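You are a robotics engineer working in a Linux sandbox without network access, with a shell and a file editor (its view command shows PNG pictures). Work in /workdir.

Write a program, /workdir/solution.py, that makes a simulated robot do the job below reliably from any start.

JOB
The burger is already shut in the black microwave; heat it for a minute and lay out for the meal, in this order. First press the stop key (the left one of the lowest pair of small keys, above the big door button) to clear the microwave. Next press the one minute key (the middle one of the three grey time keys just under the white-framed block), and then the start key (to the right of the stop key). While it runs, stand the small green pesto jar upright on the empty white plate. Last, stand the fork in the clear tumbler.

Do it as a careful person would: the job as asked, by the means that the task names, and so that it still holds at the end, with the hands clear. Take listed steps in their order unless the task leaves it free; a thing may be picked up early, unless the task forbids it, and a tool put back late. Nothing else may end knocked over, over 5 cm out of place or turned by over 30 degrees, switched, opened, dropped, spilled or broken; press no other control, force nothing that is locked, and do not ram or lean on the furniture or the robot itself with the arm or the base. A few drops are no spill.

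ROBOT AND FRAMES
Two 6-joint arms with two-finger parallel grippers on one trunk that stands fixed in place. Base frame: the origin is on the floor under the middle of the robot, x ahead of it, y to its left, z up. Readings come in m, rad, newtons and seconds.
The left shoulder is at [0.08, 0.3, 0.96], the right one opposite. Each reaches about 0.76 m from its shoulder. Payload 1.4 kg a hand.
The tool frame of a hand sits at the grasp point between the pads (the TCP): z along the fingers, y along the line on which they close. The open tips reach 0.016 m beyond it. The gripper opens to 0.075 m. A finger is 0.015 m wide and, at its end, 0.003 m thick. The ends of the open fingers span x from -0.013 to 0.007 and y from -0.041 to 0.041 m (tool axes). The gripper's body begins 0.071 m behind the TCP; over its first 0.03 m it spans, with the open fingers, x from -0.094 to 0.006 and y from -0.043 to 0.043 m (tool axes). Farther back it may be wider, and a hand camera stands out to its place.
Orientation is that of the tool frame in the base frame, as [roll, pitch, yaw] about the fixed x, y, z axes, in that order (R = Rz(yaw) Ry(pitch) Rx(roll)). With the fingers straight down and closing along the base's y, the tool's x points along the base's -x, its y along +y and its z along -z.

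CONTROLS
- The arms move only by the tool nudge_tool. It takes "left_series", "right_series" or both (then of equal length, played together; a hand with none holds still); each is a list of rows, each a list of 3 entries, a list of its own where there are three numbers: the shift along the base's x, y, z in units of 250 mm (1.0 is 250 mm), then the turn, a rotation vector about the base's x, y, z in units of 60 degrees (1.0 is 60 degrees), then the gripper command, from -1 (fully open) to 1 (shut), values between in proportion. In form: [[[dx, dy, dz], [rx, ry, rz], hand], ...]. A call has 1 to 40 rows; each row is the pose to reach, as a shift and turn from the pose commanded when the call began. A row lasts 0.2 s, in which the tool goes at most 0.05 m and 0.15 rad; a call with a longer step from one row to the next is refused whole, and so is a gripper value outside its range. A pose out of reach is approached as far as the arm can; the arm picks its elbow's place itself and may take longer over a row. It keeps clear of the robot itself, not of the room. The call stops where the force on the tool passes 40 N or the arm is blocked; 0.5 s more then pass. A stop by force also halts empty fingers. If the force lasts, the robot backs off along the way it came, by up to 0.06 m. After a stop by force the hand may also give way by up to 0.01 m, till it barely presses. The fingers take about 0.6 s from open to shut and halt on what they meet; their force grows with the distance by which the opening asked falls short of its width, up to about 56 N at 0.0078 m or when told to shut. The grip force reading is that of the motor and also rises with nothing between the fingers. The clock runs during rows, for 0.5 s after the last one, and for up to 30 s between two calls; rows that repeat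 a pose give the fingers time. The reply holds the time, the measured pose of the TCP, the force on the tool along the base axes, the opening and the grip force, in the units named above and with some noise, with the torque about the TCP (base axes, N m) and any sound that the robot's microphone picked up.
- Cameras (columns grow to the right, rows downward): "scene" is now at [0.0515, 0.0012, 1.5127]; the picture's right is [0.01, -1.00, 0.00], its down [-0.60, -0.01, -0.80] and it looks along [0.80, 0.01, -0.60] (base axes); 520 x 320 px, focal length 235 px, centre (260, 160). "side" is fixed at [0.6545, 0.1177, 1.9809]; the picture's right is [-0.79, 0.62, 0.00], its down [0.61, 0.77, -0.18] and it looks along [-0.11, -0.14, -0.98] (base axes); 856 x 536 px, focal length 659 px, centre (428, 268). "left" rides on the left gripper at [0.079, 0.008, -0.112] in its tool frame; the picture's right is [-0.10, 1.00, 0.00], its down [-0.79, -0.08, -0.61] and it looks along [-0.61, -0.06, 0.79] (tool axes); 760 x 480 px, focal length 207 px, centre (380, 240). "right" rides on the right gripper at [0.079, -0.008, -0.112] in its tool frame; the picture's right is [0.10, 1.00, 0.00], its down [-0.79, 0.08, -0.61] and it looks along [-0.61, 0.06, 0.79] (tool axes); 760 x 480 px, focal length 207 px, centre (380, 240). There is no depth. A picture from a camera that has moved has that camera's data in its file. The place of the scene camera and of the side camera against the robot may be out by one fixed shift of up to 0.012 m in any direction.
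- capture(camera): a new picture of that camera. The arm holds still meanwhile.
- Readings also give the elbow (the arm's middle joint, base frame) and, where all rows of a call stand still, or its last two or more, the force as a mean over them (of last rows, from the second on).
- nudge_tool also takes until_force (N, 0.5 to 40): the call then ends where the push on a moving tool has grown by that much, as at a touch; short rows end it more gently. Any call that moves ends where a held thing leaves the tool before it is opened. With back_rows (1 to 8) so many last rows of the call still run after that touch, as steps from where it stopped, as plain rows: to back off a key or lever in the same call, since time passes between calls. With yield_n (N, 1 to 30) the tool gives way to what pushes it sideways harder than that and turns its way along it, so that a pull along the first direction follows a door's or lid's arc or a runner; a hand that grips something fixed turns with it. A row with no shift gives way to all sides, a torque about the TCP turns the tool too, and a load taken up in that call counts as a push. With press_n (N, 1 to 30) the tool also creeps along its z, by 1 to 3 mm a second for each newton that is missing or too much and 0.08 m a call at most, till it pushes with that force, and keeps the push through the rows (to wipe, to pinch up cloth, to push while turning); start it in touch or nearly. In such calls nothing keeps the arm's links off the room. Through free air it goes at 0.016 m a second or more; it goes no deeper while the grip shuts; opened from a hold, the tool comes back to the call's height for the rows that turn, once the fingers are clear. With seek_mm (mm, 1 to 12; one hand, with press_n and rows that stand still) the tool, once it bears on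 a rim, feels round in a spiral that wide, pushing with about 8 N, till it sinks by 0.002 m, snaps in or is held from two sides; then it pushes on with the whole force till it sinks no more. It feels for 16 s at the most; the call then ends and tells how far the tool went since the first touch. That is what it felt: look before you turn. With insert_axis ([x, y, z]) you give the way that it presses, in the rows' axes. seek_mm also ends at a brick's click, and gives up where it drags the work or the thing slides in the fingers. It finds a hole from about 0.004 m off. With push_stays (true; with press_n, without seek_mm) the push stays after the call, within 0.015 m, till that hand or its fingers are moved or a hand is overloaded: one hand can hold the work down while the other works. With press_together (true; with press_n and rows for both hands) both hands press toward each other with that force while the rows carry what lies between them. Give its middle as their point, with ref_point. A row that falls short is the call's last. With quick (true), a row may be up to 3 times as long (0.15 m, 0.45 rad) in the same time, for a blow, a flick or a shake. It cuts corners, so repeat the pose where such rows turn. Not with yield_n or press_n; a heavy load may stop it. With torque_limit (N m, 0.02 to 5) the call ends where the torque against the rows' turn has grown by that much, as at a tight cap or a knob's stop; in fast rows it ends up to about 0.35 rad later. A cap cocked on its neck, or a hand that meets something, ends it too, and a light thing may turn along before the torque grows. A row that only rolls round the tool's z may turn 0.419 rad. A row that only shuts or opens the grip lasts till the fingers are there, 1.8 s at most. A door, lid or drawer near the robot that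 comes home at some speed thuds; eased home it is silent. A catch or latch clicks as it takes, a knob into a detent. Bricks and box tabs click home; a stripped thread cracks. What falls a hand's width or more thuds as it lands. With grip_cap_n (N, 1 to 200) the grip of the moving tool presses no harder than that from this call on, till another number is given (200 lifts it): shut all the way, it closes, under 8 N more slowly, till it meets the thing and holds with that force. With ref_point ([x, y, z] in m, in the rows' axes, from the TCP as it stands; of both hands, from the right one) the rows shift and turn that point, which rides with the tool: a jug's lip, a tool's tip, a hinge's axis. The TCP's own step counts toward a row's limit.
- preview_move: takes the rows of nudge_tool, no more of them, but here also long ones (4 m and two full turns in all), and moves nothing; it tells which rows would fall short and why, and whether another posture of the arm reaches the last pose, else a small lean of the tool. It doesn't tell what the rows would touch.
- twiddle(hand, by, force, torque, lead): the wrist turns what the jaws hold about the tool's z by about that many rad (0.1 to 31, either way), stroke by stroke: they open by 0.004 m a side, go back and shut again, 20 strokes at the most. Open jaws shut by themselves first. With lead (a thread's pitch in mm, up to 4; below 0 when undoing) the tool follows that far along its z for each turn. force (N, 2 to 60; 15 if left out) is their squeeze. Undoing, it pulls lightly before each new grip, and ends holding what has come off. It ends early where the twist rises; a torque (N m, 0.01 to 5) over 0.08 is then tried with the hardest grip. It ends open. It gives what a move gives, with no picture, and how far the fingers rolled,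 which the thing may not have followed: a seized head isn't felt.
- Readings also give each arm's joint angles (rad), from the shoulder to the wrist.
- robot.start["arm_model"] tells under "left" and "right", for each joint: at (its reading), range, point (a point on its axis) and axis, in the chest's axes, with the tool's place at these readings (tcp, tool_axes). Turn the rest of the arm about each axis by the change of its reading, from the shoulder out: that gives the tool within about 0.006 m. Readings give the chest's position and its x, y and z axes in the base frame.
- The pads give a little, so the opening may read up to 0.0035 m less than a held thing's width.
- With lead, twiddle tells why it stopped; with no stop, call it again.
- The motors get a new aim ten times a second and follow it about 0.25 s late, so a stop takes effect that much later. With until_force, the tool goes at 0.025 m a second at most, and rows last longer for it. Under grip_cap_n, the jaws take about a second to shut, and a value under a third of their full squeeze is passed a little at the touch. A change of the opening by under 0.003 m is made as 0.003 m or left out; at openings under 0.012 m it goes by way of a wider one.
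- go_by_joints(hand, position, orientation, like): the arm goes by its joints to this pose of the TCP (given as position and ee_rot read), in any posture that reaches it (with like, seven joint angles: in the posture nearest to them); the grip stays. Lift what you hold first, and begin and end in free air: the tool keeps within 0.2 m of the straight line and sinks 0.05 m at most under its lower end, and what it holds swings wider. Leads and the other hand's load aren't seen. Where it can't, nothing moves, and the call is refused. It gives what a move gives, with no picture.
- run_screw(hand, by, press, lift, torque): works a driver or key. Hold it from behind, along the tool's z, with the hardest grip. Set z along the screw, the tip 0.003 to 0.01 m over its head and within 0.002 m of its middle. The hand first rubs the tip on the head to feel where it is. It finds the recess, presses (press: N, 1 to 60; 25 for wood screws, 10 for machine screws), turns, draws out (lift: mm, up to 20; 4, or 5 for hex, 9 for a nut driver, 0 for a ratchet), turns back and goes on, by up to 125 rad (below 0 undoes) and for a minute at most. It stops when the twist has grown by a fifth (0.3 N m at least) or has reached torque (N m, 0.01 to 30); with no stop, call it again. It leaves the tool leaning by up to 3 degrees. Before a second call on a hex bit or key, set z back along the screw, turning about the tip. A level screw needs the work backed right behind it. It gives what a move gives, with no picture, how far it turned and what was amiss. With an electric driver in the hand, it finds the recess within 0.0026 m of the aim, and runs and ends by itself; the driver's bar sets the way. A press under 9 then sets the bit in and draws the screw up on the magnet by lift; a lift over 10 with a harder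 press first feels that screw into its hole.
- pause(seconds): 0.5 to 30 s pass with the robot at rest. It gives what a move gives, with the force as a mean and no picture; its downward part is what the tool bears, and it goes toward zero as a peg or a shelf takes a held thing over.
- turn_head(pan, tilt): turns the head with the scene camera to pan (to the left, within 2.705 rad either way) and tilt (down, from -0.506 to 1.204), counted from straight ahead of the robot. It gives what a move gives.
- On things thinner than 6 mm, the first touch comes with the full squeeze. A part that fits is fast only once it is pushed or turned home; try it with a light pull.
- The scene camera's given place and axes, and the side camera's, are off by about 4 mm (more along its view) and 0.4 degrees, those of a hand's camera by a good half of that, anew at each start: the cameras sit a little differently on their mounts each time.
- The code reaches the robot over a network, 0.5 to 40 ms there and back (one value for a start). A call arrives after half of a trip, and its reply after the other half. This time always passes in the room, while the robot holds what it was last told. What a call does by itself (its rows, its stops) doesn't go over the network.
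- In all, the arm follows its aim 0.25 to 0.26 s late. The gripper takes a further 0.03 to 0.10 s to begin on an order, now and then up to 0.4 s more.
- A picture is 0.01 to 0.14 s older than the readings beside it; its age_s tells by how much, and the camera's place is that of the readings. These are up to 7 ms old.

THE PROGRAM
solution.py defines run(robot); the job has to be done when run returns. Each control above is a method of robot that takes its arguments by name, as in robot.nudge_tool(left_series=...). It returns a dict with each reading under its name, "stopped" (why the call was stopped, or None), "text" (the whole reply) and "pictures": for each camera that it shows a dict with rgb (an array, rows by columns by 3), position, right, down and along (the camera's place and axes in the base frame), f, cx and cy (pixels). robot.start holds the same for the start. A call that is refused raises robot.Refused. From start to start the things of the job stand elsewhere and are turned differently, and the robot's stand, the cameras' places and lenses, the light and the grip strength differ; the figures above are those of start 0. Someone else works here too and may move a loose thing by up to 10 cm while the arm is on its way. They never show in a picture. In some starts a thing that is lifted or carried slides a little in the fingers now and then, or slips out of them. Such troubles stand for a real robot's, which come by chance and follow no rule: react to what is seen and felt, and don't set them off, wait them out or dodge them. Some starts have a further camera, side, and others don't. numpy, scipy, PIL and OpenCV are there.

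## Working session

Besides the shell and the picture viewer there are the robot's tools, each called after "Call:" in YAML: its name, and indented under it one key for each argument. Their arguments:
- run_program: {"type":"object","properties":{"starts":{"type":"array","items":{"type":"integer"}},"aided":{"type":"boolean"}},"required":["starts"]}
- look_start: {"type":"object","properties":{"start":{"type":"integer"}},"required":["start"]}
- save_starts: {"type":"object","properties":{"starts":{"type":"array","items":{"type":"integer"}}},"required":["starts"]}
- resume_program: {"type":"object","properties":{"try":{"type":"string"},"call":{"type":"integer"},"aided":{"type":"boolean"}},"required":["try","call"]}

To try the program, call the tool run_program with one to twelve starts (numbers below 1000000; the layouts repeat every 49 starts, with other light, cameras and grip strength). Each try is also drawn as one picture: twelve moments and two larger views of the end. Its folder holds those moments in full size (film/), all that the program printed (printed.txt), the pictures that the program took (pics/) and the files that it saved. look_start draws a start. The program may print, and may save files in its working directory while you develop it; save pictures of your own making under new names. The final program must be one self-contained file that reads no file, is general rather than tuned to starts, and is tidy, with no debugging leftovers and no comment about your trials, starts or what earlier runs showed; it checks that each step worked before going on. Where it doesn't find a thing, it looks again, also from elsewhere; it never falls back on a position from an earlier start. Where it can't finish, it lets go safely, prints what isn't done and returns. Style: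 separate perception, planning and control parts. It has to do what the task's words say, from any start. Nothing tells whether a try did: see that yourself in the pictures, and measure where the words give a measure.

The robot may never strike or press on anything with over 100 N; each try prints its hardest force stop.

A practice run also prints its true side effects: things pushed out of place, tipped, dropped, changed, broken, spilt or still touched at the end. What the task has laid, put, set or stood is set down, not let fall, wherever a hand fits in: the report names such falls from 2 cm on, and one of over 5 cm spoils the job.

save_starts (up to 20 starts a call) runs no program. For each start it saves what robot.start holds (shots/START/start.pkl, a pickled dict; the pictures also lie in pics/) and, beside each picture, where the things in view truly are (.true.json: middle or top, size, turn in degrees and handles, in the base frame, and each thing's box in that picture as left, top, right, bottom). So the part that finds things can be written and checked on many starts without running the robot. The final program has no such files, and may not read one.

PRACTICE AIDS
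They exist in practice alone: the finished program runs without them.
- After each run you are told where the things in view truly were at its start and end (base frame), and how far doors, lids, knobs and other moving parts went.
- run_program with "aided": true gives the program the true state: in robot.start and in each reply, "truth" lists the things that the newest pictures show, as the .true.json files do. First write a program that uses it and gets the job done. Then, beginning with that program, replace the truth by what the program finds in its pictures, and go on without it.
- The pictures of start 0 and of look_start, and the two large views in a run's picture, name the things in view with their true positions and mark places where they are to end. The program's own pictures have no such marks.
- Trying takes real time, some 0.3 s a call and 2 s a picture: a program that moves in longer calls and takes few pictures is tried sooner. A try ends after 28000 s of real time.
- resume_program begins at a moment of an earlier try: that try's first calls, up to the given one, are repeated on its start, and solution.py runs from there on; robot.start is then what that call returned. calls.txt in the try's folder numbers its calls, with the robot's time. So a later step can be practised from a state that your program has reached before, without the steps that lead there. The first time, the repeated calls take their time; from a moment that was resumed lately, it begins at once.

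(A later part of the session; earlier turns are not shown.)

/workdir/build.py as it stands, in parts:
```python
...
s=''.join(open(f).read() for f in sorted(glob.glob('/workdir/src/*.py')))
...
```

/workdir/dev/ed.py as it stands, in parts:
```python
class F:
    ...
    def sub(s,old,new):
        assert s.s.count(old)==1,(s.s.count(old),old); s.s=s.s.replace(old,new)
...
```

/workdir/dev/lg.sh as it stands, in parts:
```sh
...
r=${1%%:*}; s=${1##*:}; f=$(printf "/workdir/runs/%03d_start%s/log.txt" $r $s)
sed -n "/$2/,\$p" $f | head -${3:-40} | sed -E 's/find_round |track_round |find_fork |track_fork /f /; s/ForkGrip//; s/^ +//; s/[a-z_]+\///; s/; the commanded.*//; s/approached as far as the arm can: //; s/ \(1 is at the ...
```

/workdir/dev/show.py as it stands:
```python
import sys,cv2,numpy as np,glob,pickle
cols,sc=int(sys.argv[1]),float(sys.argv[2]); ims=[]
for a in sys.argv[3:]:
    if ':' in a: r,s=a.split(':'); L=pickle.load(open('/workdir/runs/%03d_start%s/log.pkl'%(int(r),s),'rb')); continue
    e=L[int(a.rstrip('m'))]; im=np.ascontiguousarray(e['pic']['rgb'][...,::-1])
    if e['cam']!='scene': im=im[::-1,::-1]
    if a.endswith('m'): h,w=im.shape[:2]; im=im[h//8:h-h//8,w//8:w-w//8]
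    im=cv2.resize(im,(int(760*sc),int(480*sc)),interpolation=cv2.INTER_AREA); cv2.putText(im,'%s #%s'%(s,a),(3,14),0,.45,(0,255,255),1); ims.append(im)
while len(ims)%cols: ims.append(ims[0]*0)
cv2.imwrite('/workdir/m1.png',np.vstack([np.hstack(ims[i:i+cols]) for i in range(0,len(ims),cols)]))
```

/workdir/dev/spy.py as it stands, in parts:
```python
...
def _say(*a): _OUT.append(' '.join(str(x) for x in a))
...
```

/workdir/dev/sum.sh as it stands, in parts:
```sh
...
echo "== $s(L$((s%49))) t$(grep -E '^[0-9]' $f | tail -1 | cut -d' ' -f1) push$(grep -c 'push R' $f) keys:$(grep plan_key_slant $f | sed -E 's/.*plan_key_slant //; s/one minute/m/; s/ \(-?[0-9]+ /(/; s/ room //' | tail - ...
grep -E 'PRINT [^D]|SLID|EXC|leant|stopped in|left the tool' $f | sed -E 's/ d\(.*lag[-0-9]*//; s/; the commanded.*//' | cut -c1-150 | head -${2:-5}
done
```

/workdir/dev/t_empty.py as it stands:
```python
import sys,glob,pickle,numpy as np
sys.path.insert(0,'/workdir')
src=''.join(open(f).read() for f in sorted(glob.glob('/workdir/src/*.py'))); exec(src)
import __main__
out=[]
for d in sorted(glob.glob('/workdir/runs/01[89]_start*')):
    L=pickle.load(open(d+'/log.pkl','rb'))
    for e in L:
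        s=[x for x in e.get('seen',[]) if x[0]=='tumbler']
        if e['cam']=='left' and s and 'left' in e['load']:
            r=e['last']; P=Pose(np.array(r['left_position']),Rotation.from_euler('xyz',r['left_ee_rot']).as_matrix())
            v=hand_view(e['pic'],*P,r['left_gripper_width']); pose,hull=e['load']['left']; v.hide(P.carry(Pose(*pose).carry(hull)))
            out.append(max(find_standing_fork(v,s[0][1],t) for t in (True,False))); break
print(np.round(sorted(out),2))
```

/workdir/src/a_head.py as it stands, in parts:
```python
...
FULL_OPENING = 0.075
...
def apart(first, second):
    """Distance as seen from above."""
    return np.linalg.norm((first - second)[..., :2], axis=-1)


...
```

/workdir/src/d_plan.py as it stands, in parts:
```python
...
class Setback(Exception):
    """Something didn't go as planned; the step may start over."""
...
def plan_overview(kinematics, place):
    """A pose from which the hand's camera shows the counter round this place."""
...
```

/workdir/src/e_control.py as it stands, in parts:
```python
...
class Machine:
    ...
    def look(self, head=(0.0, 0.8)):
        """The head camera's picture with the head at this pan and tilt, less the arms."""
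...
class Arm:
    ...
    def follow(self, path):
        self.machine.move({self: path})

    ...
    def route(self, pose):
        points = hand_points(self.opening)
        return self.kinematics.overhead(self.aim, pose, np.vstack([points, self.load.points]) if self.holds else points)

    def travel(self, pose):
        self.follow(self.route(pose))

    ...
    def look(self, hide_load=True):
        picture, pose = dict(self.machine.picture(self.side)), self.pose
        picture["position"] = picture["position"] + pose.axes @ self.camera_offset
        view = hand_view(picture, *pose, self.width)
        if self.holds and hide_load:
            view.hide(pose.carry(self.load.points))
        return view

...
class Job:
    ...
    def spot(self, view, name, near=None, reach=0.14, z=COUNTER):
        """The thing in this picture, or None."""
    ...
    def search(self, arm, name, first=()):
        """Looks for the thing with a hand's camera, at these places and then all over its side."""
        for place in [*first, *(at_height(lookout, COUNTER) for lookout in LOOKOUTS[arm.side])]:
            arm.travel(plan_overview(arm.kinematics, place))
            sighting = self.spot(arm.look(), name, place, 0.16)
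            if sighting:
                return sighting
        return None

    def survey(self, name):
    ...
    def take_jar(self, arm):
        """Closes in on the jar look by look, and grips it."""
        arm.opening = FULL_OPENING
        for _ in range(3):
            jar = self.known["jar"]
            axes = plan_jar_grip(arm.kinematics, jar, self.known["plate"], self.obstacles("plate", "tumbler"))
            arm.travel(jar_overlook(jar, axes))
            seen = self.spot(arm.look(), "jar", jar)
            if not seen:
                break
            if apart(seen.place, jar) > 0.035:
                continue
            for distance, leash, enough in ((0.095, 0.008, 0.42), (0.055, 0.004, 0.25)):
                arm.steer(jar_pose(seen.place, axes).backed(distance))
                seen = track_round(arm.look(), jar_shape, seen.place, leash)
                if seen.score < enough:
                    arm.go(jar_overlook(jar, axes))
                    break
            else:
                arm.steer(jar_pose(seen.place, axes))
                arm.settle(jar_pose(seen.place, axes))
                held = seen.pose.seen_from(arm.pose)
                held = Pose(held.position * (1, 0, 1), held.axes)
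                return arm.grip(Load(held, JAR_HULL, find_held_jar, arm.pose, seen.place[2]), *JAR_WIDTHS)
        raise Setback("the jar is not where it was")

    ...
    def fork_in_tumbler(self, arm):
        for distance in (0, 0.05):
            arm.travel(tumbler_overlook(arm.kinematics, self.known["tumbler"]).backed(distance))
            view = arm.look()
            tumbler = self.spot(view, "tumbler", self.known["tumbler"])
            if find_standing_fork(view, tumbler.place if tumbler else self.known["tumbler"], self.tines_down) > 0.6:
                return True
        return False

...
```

View /workdir/m1.png

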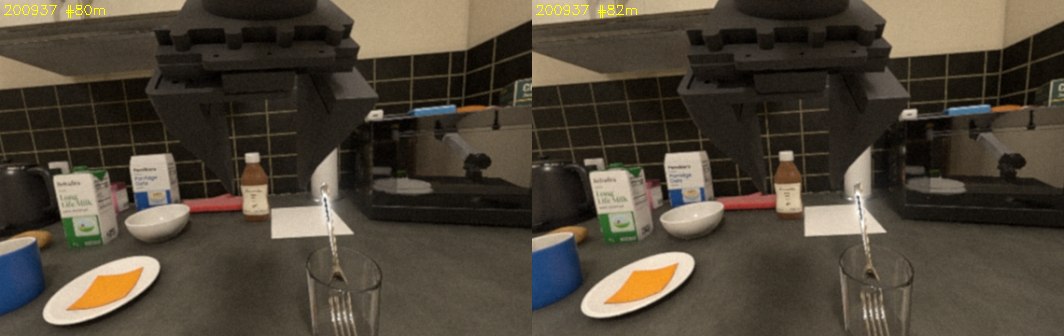

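```bash
cd /workdir; sed -i "s#01\[89\]_start\*'))#01[89]_start*')+glob.glob('/workdir/runs/025_start*'))#" dev/t_empty.py; OMP_NUM_THREADS=1 python dev/t_empty.py; grep -h find_standing runs/01[6-9]*/log.txt runs/02[45]*/log.txt | awk '{print $NF}' | sort | tr '\n' ' '; echo; sed -E 's/([0-9])\.[0-9]([ )])/\1\2/g; s/find_round |track_round /f /; s/; the commanded.*//' runs/025_start200915/log.txt | sed -n '/scene fork/,/grip\/set_fingers L/p' | grep -v "lower L" | cut -c1-150 | head -50
```

```text
[0.29 0.29 0.33 0.33 0.34 0.34 0.34 0.35 0.36 0.36 0.38 0.38 0.4  0.4
 0.41 0.42 0.42 0.42 0.43 0.43 0.44 0.45 0.45 0.46 0.47 0.47 0.47 0.47
 0.48 0.48 0.49 0.49 0.49 0.5  0.5  0.52]
0.55 0.59 0.63 0.65 0.65 0.66 0.67 0.68 0.68 0.68 0.69 0.69 0.69 0.69 0.69 0.69 0.69 0.70 0.71 0.71 0.71 0.71 0.71 0.72 0.73 0.73 0.74 0.75 0.75 0.75 0.75 0.75 0.76 0.76 0.76 0.76 0.76 0.76 0.77 0.77 0.77 0.77 0.78 0.78 0.78 0.78 0.78 0.78 0.78 0.79 0.79 0.79 0.79 0.79 0.79 0.80 0.80 0.80 0.80 0.81 0.81 0.81 0.81 0.83 0.83 0.83 0.84 
   #40 find_fork scene fork 0.85 (557 292 900) h189
77 search/travel L n10 d(277 -286 -16) p(439 293 1134) F(-8 -0 -8) w32 lag1
   #41 find_fork left fork 0.94 (554 297 899) h188
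   #41 plan_fork_grip ForkGrip(tines_down=True, tilt=20, lean=10)
80 take_fork/travel L n4 d(76 21 -123) p(514 316 1016) F(1 0 4) w32 lag6
   #42 track_fork left fork 0.91 (549 294 898) h189
   #42 find_fork left fork 0.75 (545 295 900) h189
   #42 track_fork left fork 0.91 (543 292 901) h190
83 take_fork/steer L n4 d(19 -16 -61) p(532 301 952) F(-10 -1 -2) w32 lag4
   #43 track_fork left fork 0.63 (547 285 894) h370
   #43 find_fork left fork 0.59 (535 284 898) h11
   #43 track_fork left fork 0.70 (533 284 898) h11
87 search/travel L n6 d(-98 -1 184) p(436 298 1128) F(1 -0 1) w32 lag-5
   #44 find_fork left fork 0.77 (516 272 893) h187
   #44 plan_fork_grip ForkGrip(tines_down=True, tilt=15, lean=20)
91 take_fork/travel L n5 d(44 15 -132) p(478 312 1005) F(-3 -2 0) w32 lag4
   #45 track_fork left fork 0.66 (511 269 890) h185
   #45 find_fork left fork 0.67 (511 269 888) h185
   #45 track_fork left fork 0.66 (511 268 890) h185
94 take_fork/steer L n4 d(19 -26 -57) p(498 286 946) F(-6 -0 -2) w32 lag3
   #46 track_fork left fork 0.64 (499 270 888) h184
   #46 find_fork left fork 0.68 (499 269 887) h184
   #46 track_fork left fork 0.64 (500 270 892) h366
97 take_fork/steer L n2 d(24 -5 -23) p(520 282 923) F(-12 -1 -2) w32 lag3
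   #47 track_fork left fork 0.63 (499 269 891) h364
   #47 find_fork left fork 0.64 (518 276 891) h10
   #47 track_fork left fork 0.73 (516 277 893) h10
101 search/travel L n7 d(-83 -4 190) p(441 276 1104) F(0 0 -2) w32 lag-6
   #48 find_fork left fork 0.80 (488 273 896) h188
   #48 plan_fork_grip ForkGrip(tines_down=True, tilt=30, lean=0)
104 take_fork/travel L n5 d(-3 -6 -110) p(437 268 1002) F(-4 0 -1) w32 lag3
   #49 track_fork left fork 0.86 (468 271 898) h189
   #49 find_fork left fork 0.57 (460 269 903) h189
   #49 track_fork left fork 0.87 (464 270 901) h189
107 take_fork/steer L n3 d(16 -0 -52) p(452 268 948) F(-6 0 -3) w32 lag1
   #50 track_fork left fork 0.87 (462 273 901) h190
   #50 find_fork left fork 0.70 (461 273 902) h190
   #50 track_fork left fork 0.88 (461 273 902) h190
110 take_fork/steer L n2 d(27 7 -14) p(476 276 933) F(-6 -0 -2) w32 lag1
   #51 track_fork left fork 0.89 (461 272 902) h190
   #51 find_fork left fork 0.82 (472 274 893) h190
   #51 track_fork left fork 0.88 (472 274 893) h191
113 take_fork/steer L n1 d(7 -0 -7) p(485 275 929) F(-5 1 0) w32 lag4
118 grip/set_fingers L n2 d(0 0 0) p(490 276 917) F(0 0 7) w8 lag16
```

```bash
cd /workdir; sed -n '/^def open_counter/,/^def find_held_jar/p' src/b_things.py; cd dev; python show.py 3 0.6 25:200915 42m 43m 44m 45m 46m 48m
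```

```text
def open_counter(view, grid, tumbler):
    """The part of the picture that lies behind the counter's front edge, less the tumbler."""
    bare = view.sample(view.free - view.colours["not_bare"], grid)
    solid = cv2.morphologyEx((bare > 0.5).astype(np.uint8), cv2.MORPH_OPEN, np.ones((5, 5)))
    labels = cv2.connectedComponents(solid, connectivity=4)[1]
    sizes = np.bincount(labels.ravel(), (np.outer(*(np.hanning(size) ** 2 for size in bare.shape)) * solid).ravel())
    main = cv2.erode((sizes > 0.4 * sizes.max())[labels].astype(np.uint8), np.ones((5, 5))) > 0
    inner = np.maximum.accumulate(main, axis=1) & view.shows(grid)
    if not inner.any():
        return np.zeros_like(view.free)
    margin = 5 if view.pivot is None else 5 + 50 * apart(tumbler, view.pivot)
    glass = tumbler + np.vstack([arc(39 + margin, 92 + margin, 13), arc(36 + margin, -margin, 13)]) / 1000
    return view.covered_by(grid[inner]) * (1 - view.covered_by(glass))


def find_fork(view, tumbler, near, reach):
    """The best match for the fork lying flat; its heading points to the tines."""
    step, half = 0.002, 60
    low, high = search_area(near, reach, LEFT_AREA)
    grid = counter_grid(low - half * step, high + half * step, step, COUNTER + 0.007)
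    counter = view.within(open_counter(view, grid, tumbler))
    odd, bare = view.sample(counter.colours["odd"], grid), 1 - view.sample(counter.colours["not_bare"], grid)
    places = grid[half:-half, half:-half].reshape(-1, 3) - 0.007 * UP
    y, x = 1000 * step * np.mgrid[-half:half + 1, -half:half + 1]
    headings, scores = np.arange(0, 180, 5.0), []
    for cos, sin, _ in map(level, headings):
        along, across = x * cos + y * sin, y * cos - x * sin
        bars = [((np.abs(along) < 97) & (np.abs(across - offset) < 5)).astype(np.float32) for offset in (0, -21, 21)]
        middle, left, right = (cv2.matchTemplate(image, bar / bar.sum(), cv2.TM_CCORR).ravel()
                               for image, bar in zip((odd, bare, bare), bars))
        scores.append(middle * np.minimum(left, right) * (left + right))
    turned, scores = headings[np.argmax(scores, axis=0)], np.max(scores, axis=0)
    fits = [fit_shape(counter, fork_shape(), Sighting(places[spot], turned[spot] + flip), COUNTER, 3.0)
            for spot in best_spots(scores, places) for flip in (0, 180)]
    best = max(fits, key=lambda fit: fit.score)
    return replace(track_fork(view, best), score=best.score)


def track_fork(view, fork, leash=0.008):
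    """The fork, either way round, near where it was last seen and whatever lies beside it."""
    guesses = [replace(fork, heading=fork.heading + flip) for flip in (0, 180)]
    fits = [fit_shape(view, part_in_view(view, (fork_shape()[0], []), guess.pose), guess, COUNTER, 3.0, leash, 0.004)
            for guess in guesses]
    return max(fits, key=lambda fit: fit.score)


def fit_pose(view, shape, pose, pivot, spread):
    """The best score and pose near this one; `spread` is the play along and about the pivot's axes."""
    start = pose.seen_from(pivot)

    def judge(trials):
        turns = turn(trials[:, 3:])
        places, turns = pivot.carry(trials[:, :3] + turns @ start.position), pivot.axes @ turns @ start.axes
        return match_shape(view, shape, places, turns) - 0.004 * ((trials / spread) ** 2).sum(axis=1), places, turns

    best = best_trial(lambda trials: judge(trials)[0], np.diag(np.square(spread)), [1000, 500] + [250] * 8)
    score, places, turns = judge(best[None])
    return float(score[0]), Pose(places[0], turns[0])


def find_held_jar(view, hand, held):
```

View /workdir/m1.png

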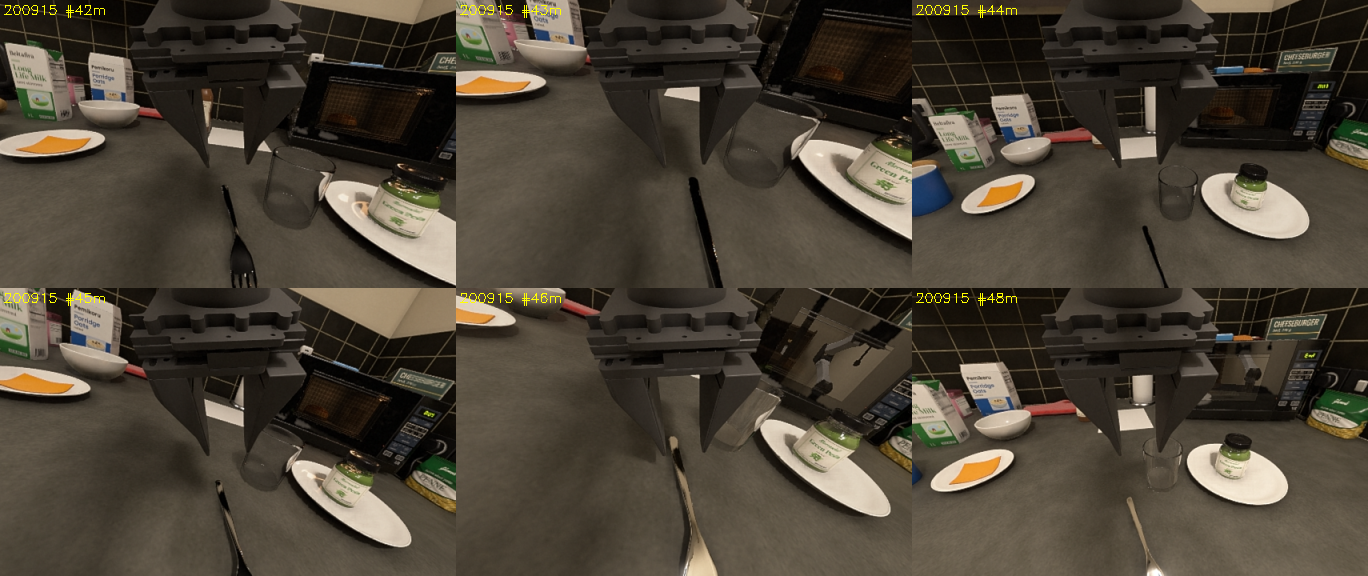

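```bash
cd /workdir; PYTHONPATH=dev python - <<'E'
from ed import F
with F('src/e_control.py') as f:
    f.sub('''            arm.travel(plan_overview(arm.kinematics, place))
            sighting = self.spot(arm.look(), name, place, 0.16)
            if sighting:
                return sighting
        return None
''','''            for _ in range(3):
                arm.travel(plan_overview(arm.kinematics, place))
                sighting = self.spot(arm.look(), name, place, 0.16)
                if not sighting or apart(sighting.place, place) < 0.035:
                    break
                place = self.known[name]    # off the picture's middle, a part of it may be out of view
            if sighting:
                return sighting
        return None
''')
    f.sub('self.tines_down) > 0.6:','self.tines_down) > 0.56:')
E
cat > dev/p_drop2.py <<'E'

# dev: let the fork go at random rows of its way to the tumbler, up to 3 times; no microwave
import sys as _s2
_tr = Arm.travel; _C = dict(n=0); _rng = np.random.default_rng()
def _tr2(s, pose):
    if _s2._getframe(1).f_code.co_name == 'place_fork' and _C['n'] < 3:
        _C['n'] += 1; path = s.route(pose); k = int(_rng.integers(1, len(path) + 1)); path = (path + path[-1:])[:k + 1]
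        rows0 = s.rows
        def rows(p):
            r = rows0(p)
            for x in r[-2:]: x[2] = 1 - 2 * 0.014 / FULL_OPENING
            return r
        s.rows = rows; _say('   FORCED DROP', k)
        try: s.follow(path)
        finally: del s.rows
        s.follow([s.aim] * 2); raise Setback('drop')
    return _tr(s, pose)
Arm.travel = _tr2
_gr = Job.get_ready
def _gr2(s): _C.update(n=0); _gr(s)
Job.get_ready = _gr2
Job.finish = Job.start_microwave = Job.stand_jar = lambda s: None
E
python build.py dev/p_drop2.py
```

```text
(no output)
```

Call:
run_program:
  starts: [200900,200901,200905,200907,200911,200914,200920,200921]
  aided: true

```text
start 200900: the program ran to its end; ended at 138 s after 111 calls; force stops 0; side effects: none; picture: runs/026_start200900/film.png
truly, at the start (base frame, m): stop key middle [0.804, -0.289, 0.976], slid to -0.0 (shut 0.0, open 0.001); one min key middle [0.798, -0.309, 1.046], slid to -0.0 (shut 0.0, open 0.001); start key middle [0.793, -0.327, 0.977], slid to -0.0 (shut 0.0, open 0.001); green pesto jar middle [0.568, -0.17, 0.943], turned 44.0 degrees; side plate middle [0.533, 0.007, 0.91], turned 175.0 degrees; fork middle [0.523, 0.346, 0.911], turned 0.0 degrees; tumbler middle [0.546, 0.201, 0.946], turned -136.0 degrees; lid middle [0.568, -0.17, 0.983], turned 44.0 degrees; top drawer middle [0.592, 0.467, 0.779], slid to 0.0 (shut 0.0, open 0.475); right cupboard door middle [0.394, -0.135, 0.51], turned to 0.0 degrees (shut 0.0, open 108.0); second drawer middle [0.592, 0.467, 0.635], slid to 0.0 (shut 0.0, open 0.475); pasta bag middle [0.714, -0.409, 0.962], turned -180.0 degrees
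truly, at the end (base frame, m): stop key middle [0.804, -0.289, 0.976], slid to -0.0 (shut 0.0, open 0.001); one min key middle [0.798, -0.309, 1.046], slid to -0.0 (shut 0.0, open 0.001); start key middle [0.793, -0.327, 0.977], slid to -0.0 (shut 0.0, open 0.001); green pesto jar middle [0.568, -0.17, 0.943], turned 44.0 degrees; side plate middle [0.533, 0.007, 0.91], turned 175.0 degrees; fork middle [0.575, 0.195, 0.988], turned -11.0 degrees; tumbler middle [0.546, 0.201, 0.946], turned -136.0 degrees; lid middle [0.568, -0.17, 0.983], turned 44.0 degrees
truly, parts that move: stop key slides from 0 (shut) to 1 (open) mm: -0 at the start, -0 to -0 on the way, -0 at the end; one min key slides from 0 (shut) to 1 (open) mm: -0 at the start, -0 to -0 on the way, -0 at the end; start key slides from 0 (shut) to 1 (open) mm: -0 at the start, -0 to -0 on the way, -0 at the end; top drawer slides from 0 (shut) to 475 (open) mm: 0 at the start, 0 to 0 on the way, 0 at the end; right cupboard door turns from 0 (shut) to 108 (open) degrees: 0 at the start, 0 to 0 on the way, 0 at the end; second drawer slides from 0 (shut) to 475 (open) mm: 0 at the start, 0 to 0 on the way, 0 at the end; third drawer slides from 0 (shut) to 475 (open) mm: 0 at the start, 0 to 0 on the way, 0 at the end; microwave door turns from 0 (shut) to 100 (open) degrees: 0.1 at the start, 0.1 to 0.1 on the way, 0.1 at the end
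Setback: drop.
Setback: drop.
Setback: drop.
Done.

start 200901: the program ran to its end; ended at 134 s after 91 calls; force stops 0; side effects: none; picture: runs/026_start200901/film.png
truly, at the start (base frame, m): stop key middle [0.804, -0.289, 0.976], slid to -0.0 (shut 0.0, open 0.001); one min key middle [0.798, -0.309, 1.046], slid to -0.0 (shut 0.0, open 0.001); start key middle [0.793, -0.327, 0.977], slid to -0.0 (shut 0.0, open 0.001); green pesto jar middle [0.505, -0.189, 0.943], turned 100.0 degrees; side plate middle [0.49, -0.005, 0.91], turned -94.0 degrees; fork middle [0.579, 0.196, 0.911], turned -165.0 degrees; tumbler middle [0.497, 0.311, 0.946], turned 93.0 degrees; lid middle [0.505, -0.189, 0.983], turned 100.0 degrees; top drawer middle [0.592, 0.467, 0.779], slid to 0.0 (shut 0.0, open 0.475); second drawer middle [0.592, 0.467, 0.635], slid to 0.0 (shut 0.0, open 0.475); right cupboard door middle [0.394, -0.135, 0.51], turned to 0.0 degrees (shut 0.0, open 108.0); pasta bag middle [0.714, -0.409, 0.962], turned -180.0 degrees
truly, at the end (base frame, m): stop key middle [0.804, -0.289, 0.976], slid to -0.0 (shut 0.0, open 0.001); one min key middle [0.798, -0.309, 1.046], slid to -0.0 (shut 0.0, open 0.001); start key middle [0.793, -0.327, 0.977], slid to -0.0 (shut 0.0, open 0.001); green pesto jar middle [0.505, -0.189, 0.943], turned 100.0 degrees; side plate middle [0.49, -0.005, 0.91], turned -94.0 degrees; fork middle [0.603, 0.355, 0.909], turned -126.0 degrees; tumbler middle [0.497, 0.311, 0.946], turned 93.0 degrees; lid middle [0.505, -0.189, 0.983], turned 100.0 degrees
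truly, parts that move: stop key slides from 0 (shut) to 1 (open) mm: -0 at the start, -0 to -0 on the way, -0 at the end; one min key slides from 0 (shut) to 1 (open) mm: -0 at the start, -0 to -0 on the way, -0 at the end; start key slides from 0 (shut) to 1 (open) mm: -0 at the start, -0 to -0 on the way, -0 at the end; top drawer slides from 0 (shut) to 475 (open) mm: 0 at the start, 0 to 0 on the way, 0 at the end; second drawer slides from 0 (shut) to 475 (open) mm: 0 at the start, 0 to 0 on the way, 0 at the end; right cupboard door turns from 0 (shut) to 108 (open) degrees: 0 at the start, 0 to 0 on the way, 0 at the end; microwave door turns from 0 (shut) to 100 (open) degrees: 0.1 at the start, 0.1 to 0.1 on the way, 0.1 at the end; brown sauce bottle flip lid turns from 0 (shut) to 150 (open) degrees: -0 at the start, -0 to -0 on the way, -0 at the end
Setback: drop.
Setback: drop.
Setback: the fork is not to be seen.
Setback: the fork is not to be seen.
Setback: the fork is not to be seen.
Not done: standing the fork in the tumbler, waiting for the microwave (the fork is not to be seen).

start 200905: the program ran to its end; ended at 152 s after 108 calls; force stops 0; side effects: none; picture: runs/026_start200905/film.png
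truly, at the start (base frame, m): stop key middle [0.804, -0.289, 0.976], slid to -0.0 (shut 0.0, open 0.001); start key middle [0.793, -0.327, 0.977], slid to -0.0 (shut 0.0, open 0.001); green pesto jar middle [0.535, -0.206, 0.943], turned -12.0 degrees; side plate middle [0.584, 0.013, 0.91], turned 82.0 degrees; fork middle [0.465, 0.367, 0.911], turned -30.0 degrees; tumbler middle [0.59, 0.24, 0.946], turned -37.0 degrees; lid middle [0.535, -0.206, 0.983], turned -12.0 degrees; top drawer middle [0.592, 0.467, 0.779], slid to 0.0 (shut 0.0, open 0.475); second drawer middle [0.592, 0.467, 0.635], slid to 0.0 (shut 0.0, open 0.475); right cupboard door middle [0.394, -0.135, 0.51], turned to 0.0 degrees (shut 0.0, open 108.0); pasta bag middle [0.714, -0.409, 0.962], turned -180.0 degrees
truly, at the end (base frame, m): stop key middle [0.804, -0.289, 0.976], slid to -0.0 (shut 0.0, open 0.001); one min key middle [0.798, -0.309, 1.046], slid to -0.0 (shut 0.0, open 0.001); start key middle [0.793, -0.327, 0.977], slid to -0.0 (shut 0.0, open 0.001); green pesto jar middle [0.535, -0.206, 0.943], turned -12.0 degrees; side plate middle [0.584, 0.013, 0.91], turned 82.0 degrees; fork middle [0.621, 0.236, 0.99], turned 171.0 degrees; tumbler middle [0.59, 0.24, 0.946], turned -37.0 degrees; lid middle [0.535, -0.206, 0.983], turned -12.0 degrees
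truly, parts that move: stop key slides from 0 (shut) to 1 (open) mm: -0 at the start, -0 to -0 on the way, -0 at the end; start key slides from 0 (shut) to 1 (open) mm: -0 at the start, -0 to -0 on the way, -0 at the end; top drawer slides from 0 (shut) to 475 (open) mm: 0 at the start, 0 to 0 on the way, 0 at the end; second drawer slides from 0 (shut) to 475 (open) mm: 0 at the start, 0 to 0 on the way, 0 at the end; right cupboard door turns from 0 (shut) to 108 (open) degrees: 0 at the start, 0 to 0 on the way, 0 at the end; one min key slides from 0 (shut) to 1 (open) mm: -0 at the start, -0 to -0 on the way, -0 at the end; brown sauce bottle flip lid turns from 0 (shut) to 150 (open) degrees: -0 at the start, -0 to -0 on the way, -0 at the end; microwave door turns from 0 (shut) to 100 (open) degrees: 0.1 at the start, 0.1 to 0.1 on the way, 0.1 at the end
Setback: drop.
Setback: drop.
Setback: drop.
Done.

start 200907: the program ran to its end; ended at 156 s after 111 calls; force stops 0; side effects: none; picture: runs/026_start200907/film.png
truly, at the start (base frame, m): stop key middle [0.804, -0.389, 0.976], slid to -0.0 (shut 0.0, open 0.001); one min key middle [0.798, -0.409, 1.046], slid to -0.0 (shut 0.0, open 0.001); start key middle [0.793, -0.427, 0.977], slid to -0.0 (shut 0.0, open 0.001); green pesto jar middle [0.56, -0.264, 0.943], turned -30.0 degrees; side plate middle [0.529, -0.1, 0.91], turned 94.0 degrees; fork middle [0.413, 0.224, 0.911], turned 109.0 degrees; tumbler middle [0.519, 0.111, 0.946], turned 173.0 degrees; lid middle [0.56, -0.264, 0.983], turned -30.0 degrees; top drawer middle [0.592, 0.367, 0.779], slid to 0.0 (shut 0.0, open 0.475); second drawer middle [0.592, 0.367, 0.635], slid to 0.0 (shut 0.0, open 0.475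); right cupboard door middle [0.394, -0.235, 0.51], turned to 0.0 degrees (shut 0.0, open 108.0)
truly, at the end (base frame, m): stop key middle [0.804, -0.389, 0.976], slid to -0.0 (shut 0.0, open 0.001); one min key middle [0.798, -0.409, 1.046], slid to -0.0 (shut 0.0, open 0.001); start key middle [0.793, -0.427, 0.977], slid to -0.0 (shut 0.0, open 0.001); green pesto jar middle [0.56, -0.264, 0.943], turned -30.0 degrees; side plate middle [0.529, -0.1, 0.91], turned 94.0 degrees; fork middle [0.546, 0.1, 0.989], turned -18.0 degrees; tumbler middle [0.519, 0.111, 0.946], turned 173.0 degrees; lid middle [0.56, -0.264, 0.983], turned -30.0 degrees
truly, parts that move: stop key slides from 0 (shut) to 1 (open) mm: -0 at the start, -0 to -0 on the way, -0 at the end; one min key slides from 0 (shut) to 1 (open) mm: -0 at the start, -0 to -0 on the way, -0 at the end; start key slides from 0 (shut) to 1 (open) mm: -0 at the start, -0 to -0 on the way, -0 at the end; top drawer slides from 0 (shut) to 475 (open) mm: 0 at the start, 0 to 0 on the way, 0 at the end; second drawer slides from 0 (shut) to 475 (open) mm: 0 at the start, 0 to 0 on the way, 0 at the end; right cupboard door turns from 0 (shut) to 108 (open) degrees: 0 at the start, 0 to 0 on the way, 0 at the end; microwave door turns from 0 (shut) to 100 (open) degrees: 0.1 at the start, 0.1 to 0.1 on the way, 0.1 at the end
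Setback: drop.
Setback: drop.
Setback: drop.
Done.

start 200911: the program ran to its end; ended at 136 s after 104 calls; force stops 0; side effects: none; picture: runs/026_start200911/film.png
truly, at the start (base frame, m): green pesto jar middle [0.496, -0.171, 0.943], turned -30.0 degrees; side plate middle [0.527, 0.065, 0.91], turned 95.0 degrees; fork middle [0.451, 0.3, 0.911], turned 33.0 degrees; tumbler middle [0.61, 0.258, 0.946], turned 101.0 degrees; lid middle [0.496, -0.171, 0.983], turned -30.0 degrees; top drawer middle [0.592, 0.467, 0.779], slid to 0.0 (shut 0.0, open 0.475); second drawer middle [0.592, 0.467, 0.635], slid to 0.0 (shut 0.0, open 0.475); right cupboard door middle [0.394, -0.135, 0.51], turned to 0.0 degrees (shut 0.0, open 108.0); pasta bag middle [0.714, -0.409, 0.962], turned -180.0 degrees
truly, at the end (base frame, m): stop key middle [0.804, -0.289, 0.976], slid to -0.0 (shut 0.0, open 0.001); one min key middle [0.798, -0.309, 1.046], slid to -0.0 (shut 0.0, open 0.001); start key middle [0.793, -0.327, 0.977], slid to -0.0 (shut 0.0, open 0.001); green pesto jar middle [0.496, -0.171, 0.943], turned -30.0 degrees; side plate middle [0.527, 0.065, 0.91], turned 95.0 degrees; fork middle [0.64, 0.255, 0.988], turned -5.0 degrees; tumbler middle [0.61, 0.258, 0.946], turned 101.0 degrees; lid middle [0.496, -0.171, 0.983], turned -30.0 degrees
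truly, parts that move: top drawer slides from 0 (shut) to 475 (open) mm: 0 at the start, 0 to 0 on the way, 0 at the end; second drawer slides from 0 (shut) to 475 (open) mm: 0 at the start, 0 to 0 on the way, 0 at the end; right cupboard door turns from 0 (shut) to 108 (open) degrees: 0 at the start, 0 to 0 on the way, 0 at the end; stop key slides from 0 (shut) to 1 (open) mm: -0 at the start, -0 to -0 on the way, -0 at the end; one min key slides from 0 (shut) to 1 (open) mm: -0 at the start, -0 to -0 on the way, -0 at the end; start key slides from 0 (shut) to 1 (open) mm: -0 at the start, -0 to -0 on the way, -0 at the end; brown sauce bottle flip lid turns from 0 (shut) to 150 (open) degrees: -0 at the start, -0 to -0 on the way, -0 at the end; third drawer slides from 0 (shut) to 475 (open) mm: 0 at the start, 0 to 0 on the way, 0 at the end
Setback: drop.
Setback: drop.
Setback: drop.
Done.

start 200914: the program ran to its end; ended at 193 s after 114 calls; force stops 0; side effects: none; picture: runs/026_start200914/film.png
truly, at the start (base frame, m): stop key middle [0.804, -0.339, 0.976], slid to -0.0 (shut 0.0, open 0.001); one min key middle [0.798, -0.359, 1.046], slid to -0.0 (shut 0.0, open 0.001); start key middle [0.793, -0.377, 0.977], slid to -0.0 (shut 0.0, open 0.001); green pesto jar middle [0.524, -0.254, 0.943], turned -58.0 degrees; side plate middle [0.531, -0.042, 0.91], turned -80.0 degrees; fork middle [0.442, 0.207, 0.911], turned -117.0 degrees; tumbler middle [0.586, 0.267, 0.946], turned -105.0 degrees; lid middle [0.524, -0.254, 0.983], turned -58.0 degrees; top drawer middle [0.592, 0.417, 0.779], slid to 0.0 (shut 0.0, open 0.475); second drawer middle [0.592, 0.417, 0.635], slid to 0.0 (shut 0.0, open 0.475); right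 cupboard door middle [0.394, -0.185, 0.51], turned to 0.0 degrees (shut 0.0, open 108.0); pasta bag middle [0.714, -0.459, 0.962], turned -180.0 degrees
truly, at the end (base frame, m): stop key middle [0.804, -0.339, 0.976], slid to -0.0 (shut 0.0, open 0.001); one min key middle [0.798, -0.359, 1.046], slid to -0.0 (shut 0.0, open 0.001); start key middle [0.793, -0.377, 0.977], slid to -0.0 (shut 0.0, open 0.001); green pesto jar middle [0.524, -0.254, 0.943], turned -58.0 degrees; side plate middle [0.531, -0.042, 0.91], turned -80.0 degrees; fork middle [0.44, 0.199, 0.909], turned -108.0 degrees; tumbler middle [0.586, 0.267, 0.946], turned -105.0 degrees; lid middle [0.524, -0.254, 0.983], turned -58.0 degrees
truly, parts that move: stop key slides from 0 (shut) to 1 (open) mm: -0 at the start, -0 to -0 on the way, -0 at the end; one min key slides from 0 (shut) to 1 (open) mm: -0 at the start, -0 to -0 on the way, -0 at the end; start key slides from 0 (shut) to 1 (open) mm: -0 at the start, -0 to -0 on the way, -0 at the end; top drawer slides from 0 (shut) to 475 (open) mm: 0 at the start, 0 to 0 on the way, 0 at the end; second drawer slides from 0 (shut) to 475 (open) mm: 0 at the start, 0 to 0 on the way, 0 at the end; right cupboard door turns from 0 (shut) to 108 (open) degrees: 0 at the start, 0 to 0 on the way, 0 at the end
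Setback: drop.
Setback: the fork is not to be seen.
Setback: the fork is not to be seen.
Setback: a view of the counter is out of reach.
Setback: the fork is not to be seen.
Not done: standing the fork in the tumbler, waiting for the microwave (the fork is not to be seen).

start 200920: the program ran to its end; ended at 106 s after 76 calls; force stops 0; side effects: fork on the floor; fork was dropped, not set down; picture: runs/026_start200920/film.png
truly, at the start (base frame, m): stop key middle [0.754, -0.289, 0.976], slid to -0.0 (shut 0.0, open 0.001); one min key middle [0.748, -0.309, 1.046], slid to -0.0 (shut 0.0, open 0.001); start key middle [0.743, -0.327, 0.977], slid to -0.0 (shut 0.0, open 0.001); green pesto jar middle [0.388, -0.12, 0.943], turned -106.0 degrees; side plate middle [0.511, 0.048, 0.91], turned 5.0 degrees; fork middle [0.345, 0.216, 0.911], turned -105.0 degrees; tumbler middle [0.444, 0.298, 0.946], turned 177.0 degrees; pasta bag middle [0.664, -0.409, 0.962], turned -180.0 degrees; lid middle [0.388, -0.12, 0.983], turned -107.0 degrees; microwave wall switch middle [0.666, -0.439, 1.046], turned to 10.0 degrees (shut -10.0, open 10.0); ten sec key middle [0.742, -0.329, 1.046], slid to -0.0 (shut 0.0, open 0.001); ready meal key middle [0.742, -0.329, 1.065], slid to -0.0 (shut 0.0, open 0.001); weight up key middle [0.744, -0.324, 1.012], slid to -0.0 (shut 0.0, open 0.001); time of day key middle [0.744, -0.324, 0.997], slid to -0.0 (shut 0.0, open 0.001); pizza key middle [0.742, -0.329, 1.081], slid to -0.0 (shut 0.0, open 0.001); cook power key middle [0.748, -0.309, 1.031], slid to -0.0 (shut 0.0, open 0.001)
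truly, at the end (base frame, m): stop key middle [0.754, -0.289, 0.976], slid to -0.0 (shut 0.0, open 0.001); one min key middle [0.748, -0.309, 1.046], slid to -0.0 (shut 0.0, open 0.001); start key middle [0.743, -0.327, 0.977], slid to -0.0 (shut 0.0, open 0.001); green pesto jar middle [0.388, -0.12, 0.943], turned -106.0 degrees; side plate middle [0.511, 0.048, 0.91], turned 5.0 degrees; fork middle [-0.071, 0.501, 0.002], turned -35.0 degrees; tumbler middle [0.444, 0.298, 0.946], turned 177.0 degrees; lid middle [0.388, -0.12, 0.983], turned -107.0 degrees; microwave wall switch middle [0.666, -0.439, 1.046], turned to 10.0 degrees (shut -10.0, open 10.0); pasta bag middle [0.664, -0.409, 0.962], turned -180.0 degrees
truly, parts that move: stop key slides from 0 (shut) to 1 (open) mm: -0 at the start, -0 to -0 on the way, -0 at the end; one min key slides from 0 (shut) to 1 (open) mm: -0 at the start, -0 to -0 on the way, -0 at the end; start key slides from 0 (shut) to 1 (open) mm: -0 at the start, -0 to -0 on the way, -0 at the end; microwave wall switch turns from -10 (shut) to 10 (open) degrees: 10 at the start, 10 to 10 on the way, 10 at the end; ten sec key slides from 0 (shut) to 1 (open) mm: -0 at the start, -0 to -0 on the way, -0 at the end; ready meal key slides from 0 (shut) to 1 (open) mm: -0 at the start, -0 to -0 on the way, -0 at the end; weight up key slides from 0 (shut) to 1 (open) mm: -0 at the start, -0 to -0 on the way, -0 at the end; time of day key slides from 0 (shut) to 1 (open) mm: -0 at the start, -0 to -0 on the way, -0 at the end
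Setback: drop.
Setback: the fork is not to be seen.
Setback: the fork is not to be seen.
Setback: the fork is not to be seen.
Setback: the fork is not to be seen.
Not done: standing the fork in the tumbler, waiting for the microwave (the fork is not to be seen).

start 200921: the program ran to its end; ended at 164 s after 128 calls; force stops 0; side effects: none; picture: runs/026_start200921/film.png
truly, at the start (base frame, m): stop key middle [0.754, -0.289, 0.976], slid to -0.0 (shut 0.0, open 0.001); one min key middle [0.748, -0.309, 1.046], slid to -0.0 (shut 0.0, open 0.001); start key middle [0.743, -0.327, 0.977], slid to -0.0 (shut 0.0, open 0.001); green pesto jar middle [0.463, -0.228, 0.943], turned -45.0 degrees; side plate middle [0.457, 0.001, 0.91], turned 116.0 degrees; fork middle [0.477, 0.339, 0.911], turned -12.0 degrees; tumbler middle [0.54, 0.21, 0.946], turned -90.0 degrees; lid middle [0.463, -0.228, 0.983], turned -45.0 degrees; pasta bag middle [0.664, -0.409, 0.962], turned -180.0 degrees; microwave wall switch middle [0.666, -0.439, 1.046], turned to 10.0 degrees (shut -10.0, open 10.0); ten sec key middle [0.742, -0.329, 1.046], slid to -0.0 (shut 0.0, open 0.001); ready meal key middle [0.742, -0.329, 1.065], slid to -0.0 (shut 0.0, open 0.001); weight up key middle [0.744, -0.324, 1.012], slid to -0.0 (shut 0.0, open 0.001); time of day key middle [0.744, -0.324, 0.997], slid to -0.0 (shut 0.0, open 0.001); pizza key middle [0.742, -0.329, 1.081], slid to -0.0 (shut 0.0, open 0.001); cook power key middle [0.748, -0.309, 1.031], slid to -0.0 (shut 0.0, open 0.001)
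truly, at the end (base frame, m): stop key middle [0.754, -0.289, 0.976], slid to -0.0 (shut 0.0, open 0.001); one min key middle [0.748, -0.309, 1.046], slid to -0.0 (shut 0.0, open 0.001); start key middle [0.743, -0.327, 0.977], slid to -0.0 (shut 0.0, open 0.001); green pesto jar middle [0.463, -0.228, 0.943], turned -45.0 degrees; side plate middle [0.457, 0.001, 0.91], turned 116.0 degrees; fork middle [0.568, 0.199, 0.988], turned 0.0 degrees; tumbler middle [0.538, 0.201, 0.946], turned -96.0 degrees; lid middle [0.463, -0.228, 0.983], turned -45.0 degrees; microwave wall switch middle [0.666, -0.439, 1.046], turned to 10.0 degrees (shut -10.0, open 10.0); pasta bag middle [0.664, -0.409, 0.962], turned -180.0 degrees
truly, parts that move: stop key slides from 0 (shut) to 1 (open) mm: -0 at the start, -0 to -0 on the way, -0 at the end; one min key slides from 0 (shut) to 1 (open) mm: -0 at the start, -0 to -0 on the way, -0 at the end; start key slides from 0 (shut) to 1 (open) mm: -0 at the start, -0 to -0 on the way, -0 at the end; microwave wall switch turns from -10 (shut) to 10 (open) degrees: 10 at the start, 10 to 10 on the way, 10 at the end; ten sec key slides from 0 (shut) to 1 (open) mm: -0 at the start, -0 to -0 on the way, -0 at the end; ready meal key slides from 0 (shut) to 1 (open) mm: -0 at the start, -0 to -0 on the way, -0 at the end; weight up key slides from 0 (shut) to 1 (open) mm: -0 at the start, -0 to -0 on the way, -0 at the end; time of day key slides from 0 (shut) to 1 (open) mm: -0 at the start, -0 to -0 on the way, -0 at the end
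Setback: drop.
Setback: drop.
Setback: drop.
Setback: a move was cut short: stopped in row 1 (left hand): the held thing left the tool; the commanded pose 
Done.
```

```bash
cd /workdir; sed -n '/^class Sighting/,/^class Cue/p;/^def match_shape/,/^def arc/p;/^FORK_SPINE/,/^def search_area/p;/^def find_held_fork/,/^def find_standing/p' src/b_things.py; for s in 200901 200914; do grep -E "TRUE fork|FORCED|find_fork left|track_fork" runs/026_start$s/log.txt | tail -n +8 | sed -n '1,200p' | awk '/FORCED/{n++} {a[n]=a[n] "\n" $0} END{print a[n]}' | head -12 | cut -c1-120; done
```

```text
class Sighting:
    place: np.ndarray       # the middle of the thing's foot; seen by a hand, as that hand's readings would have it
    heading: float
    score: float = 0.0
    tilt: tuple = (0.0, 0.0, 0.0)   # of the room as that camera sees it

    @property
    def pose(self):
        return Pose(self.place, turn(np.radians(self.heading) * UP))


class Cue:
def match_shape(view, shape, places, turns):
    """Scores up to 1 for a shape at each of these places and turns.

    A shape is a list of signs that add to the score, and a list of faults, each of which takes
    up to its weight's share of the score away.
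    """
    signs, faults = shape
    score = sum(sign.weight * sign.match(view, places, turns) for sign in signs)
    for fault in faults:
        score = score * (1 - fault.weight * ramp(fault.match(view, places, turns), 0.25, 0.8))
    return score


def arc(radius, z, count, half_angle=180.0):
FORK_SPINE = np.array([     # along, half width, height (mm), from the handle's end to the tines' tips
    (-97, 5.0, 3), (-88, 5.5, 3), (-27, 4.2, 8), (0, 3.2, 11), (14, 3.0, 11), (21, 4.8, 10), (30, 9.5, 7),
    (38, 11.8, 5), (50, 12.0, 3), (65, 11.5, 5), (80, 11.0, 11), (97, 10.5, 21)])


def fork_line(start, end, count, share=0.0):
    """Points along the fork, at this share of its half width from the middle."""
    along = np.linspace(start, end, count)
    width, z = (np.interp(along, FORK_SPINE[:, 0], column) for column in FORK_SPINE.T[1:])
    return np.c_[along, share * width, z]


FORK_HULL = np.vstack([fork_line(-97, 97, 14, side) for side in (-1, 1)]) / 1000


def fork_outline(weight):
    lines = [fork_line(-92, 97, 40, side) for side in (-1, 1)] + [fork_line(58, 97, 7, side / 3) for side in (-1, 1)]
    return Cue("edges", weight, *lines, arc(5.6, 3, 11, 70) - [91.7, 0, 0])


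def fork_shape():
    body = [fork_line(-95, 45, 30)] + [fork_line(28, 94, 12, share) for share in (-0.9, -0.3, 0.3, 0.9)]
    beside = [fork_line(-96, 97, 12, side) + [0, 15 * side, 0] for side in (-1, 1)]
    beyond = [np.c_[along, np.zeros(3), np.full(3, z)] for along, z in (([-112, -120, -128], 3), ([114, 122, 130], 21))]
    return ([fork_outline(0.6), Patch("odd", 0.4, *body)],
            [Patch("not_bare", 0.6, side) for side in beside] + [Patch("not_bare", 0.5, *beyond)])


def part_in_view(view, shape, pose):
    """The shape less those points of its signs that are hidden or out of the picture in this pose."""
    room = cv2.erode(view.free, np.ones((9, 9)), borderValue=0)
    for sign in shape[0]:
        shown = view.sample(room, pose.carry(sign.points)[None])[0] > 0.5
        if shown.mean() > 0.3:
            sign.keep(shown)
    return shape


def best_trial(merit, cover, counts):
    """Maximises a batch function near zero, with a cloud of trials that shrinks round the best ones."""
    random, mean = np.random.default_rng(0), np.zeros(len(cover))
    for count in counts:
        trials = random.multivariate_normal(mean, cover, count)
        best = trials[np.argsort(merit(trials))[-30:]]
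        mean, cover = best.mean(axis=0), 1.2 * np.cov(best.T) + 0.2 * cover
    return mean


def fit_shape(view, shape, guess, z, swing=0.0, leash=np.inf, depth=0.009):
    """Fine fit from a guess whose place is good to about `leash` and whose heading to about `swing` degrees.

    A hand is truly a few degrees and millimetres off its readings, so in its pictures the thing
    may also seem tilted, and higher or lower than z by about `depth`.
    """
    pivot, loose = (guess.place, 0.0) if view.pivot is None else (view.pivot, 1.0)

    def judge(trials):
        tilts = guess.tilt + trials[:, 3:] * [loose, loose, 0]
        turns, places = turn(tilts), guess.place + trials[:, :3] * [1, 1, loose]
        headings = guess.heading + swing * trials[:, 5]
        if leash < np.inf:
            truly, seeming = places, pivot + np.einsum("nij,nj->ni", turns, places - pivot)
        else:
            truly, seeming = pivot + np.einsum("nji,nj->ni", turns, places - pivot), places
        doubt = ((tilts / 0.045) ** 2 + ((truly - guess.place) / leash) ** 2).sum(axis=1)
        doubt += ((truly[:, 2] - z) / depth) ** 2
        score = match_shape(view, shape, seeming, turns @ turn(np.radians(headings)[:, None] * UP))
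        return truly, headings, score - 0.004 * doubt, tilts

    sight = np.r_[0.05 * loose * (guess.place - view.position), 0, 0, 0] * (leash == np.inf)
    cover = np.diag([0.006, 0.006, 0.004, 0.04, 0.04, 1]) ** 2 + np.outer(sight, sight)
    best = best_trial(lambda trials: judge(trials)[2], cover, [1500, 700] + [300] * 11 if loose else [400] + [150] * 6)
    return Sighting(*(part[0] for part in judge(best[None])))


def search_area(near, reach, whole=WORK_AREA):
def find_held_fork(view, hand, held):
    """The same for a fork, which may have slid along itself or swung about the pads."""
    fits = []
    for slide, swing in [(0, 0), (-0.012, 0), (0.012, 0), (0.024, 0), (0, -0.4), (0, -0.8), (0, 0.4)]:
        slid = held.shifted(slide * held.axes[:, 0] * np.sign(held.axes[0, 0]))
        pose = hand.then(Pose(np.zeros(3), turn([0, swing, 0])).then(slid))
        shape = part_in_view(view, ([fork_outline(1.0)], []), pose)
        score, pose = fit_pose(view, shape, pose, hand, [0.004, 0.001, 0.002, 0.04, 0.12 if swing else 0.02, 0.015])
        fits.append((score - 5 * abs(slide) - 0.2 * bool(swing), pose.seen_from(hand)))
    score, pose = max(fits, key=lambda fit: fit[0])
    return pose if score > 0.45 and np.abs(pose.carry(FORK_HULL) - held.carry(FORK_HULL)).max() > 0.01 else held


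def find_standing_fork(view, tumbler, tines_down):

   FORCED DROP 8
   #23 find_fork left fork 0.23 (623 270 896) h160 err(20 -85) -74
   #24 find_fork left fork 0.40 (574 264 895) h348 err(-29 -91) 114
   #25 find_fork left fork 0.37 (654 154 897) h535 err(51 -201) -59
   #26 find_fork left fork 0.42 (505 123 901) h315 err(-98 -232) 81
   #29 find_fork left fork 0.24 (613 273 898) h170 err(10 -82) -64
   #30 find_fork left fork 0.42 (578 267 894) h354 err(-25 -88) 120
   #31 find_fork left fork 0.37 (622 162 898) h171 err(19 -193) -63
   #32 find_fork left fork 0.39 (471 140 905) h314 err(-132 -215) 80
   #35 find_fork left fork 0.24 (604 274 898) h175 err(1 -81) -59
   #36 find_fork left fork 0.42 (674 264 894) h356 err(71 -91) 122

   FORCED DROP 3
   #13 find_fork left fork 0.62 (481 180 897) h70 err(41 -19) 178
   #14 find_fork left fork 0.56 (489 193 899) h69 err(49 -6) 177
   #15 track_fork left fork 0.50 (464 179 896) h69 err(24 -20) 177
   #15 find_fork left fork 0.50 (685 171 895) h153 err(245 -28) -99
   #15 track_fork left fork 0.50 (695 174 898) h335 err(255 -25) 83
   #16 find_fork left fork 0.55 (477 185 898) h71 err(37 -14) 179
   #17 track_fork left fork 0.50 (463 183 898) h66 err(23 -16) 174
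   #17 find_fork left fork 0.45 (487 219 894) h249 err(47 20) -3
   #17 track_fork left fork 0.55 (486 217 895) h249 err(46 18) -3
   #18 find_fork left fork 0.57 (481 190 900) h71 err(41 -9) 179
```

```bash
cd /workdir; grep -E "FORCED|TRUE fork" runs/026_start2009{01,14,20}/log.txt | cut -d/ -f2- | cut -c1-120; grep -A1 "FORCED" runs/026_start200920/log.txt | cut -c1-150; cd dev; python show.py 2 0.8 26:200901 23m 24m 26:200914 14m 15m
```

```text
026_start200901/log.txt:   FORCED DROP 2
026_start200901/log.txt:   TRUE fork (623 163 911) yaw -163.0 tilt 0 [0.9, 0.922]
026_start200901/log.txt:   FORCED DROP 8
026_start200914/log.txt:   TRUE fork (446 204 911) yaw -116.0 tilt 0 [0.9, 0.922]
026_start200914/log.txt:   FORCED DROP 3
026_start200920/log.txt:   FORCED DROP 15
   FORCED DROP 15
34.4 place_fork/_tr2 L n16 d(19.3 146.9 157.8) p(359.9 359.8 1108.3) F(-0 -2 -1) w14 lag-3 in(528 41 346) tilt19/p47 heard: thud, thud
```

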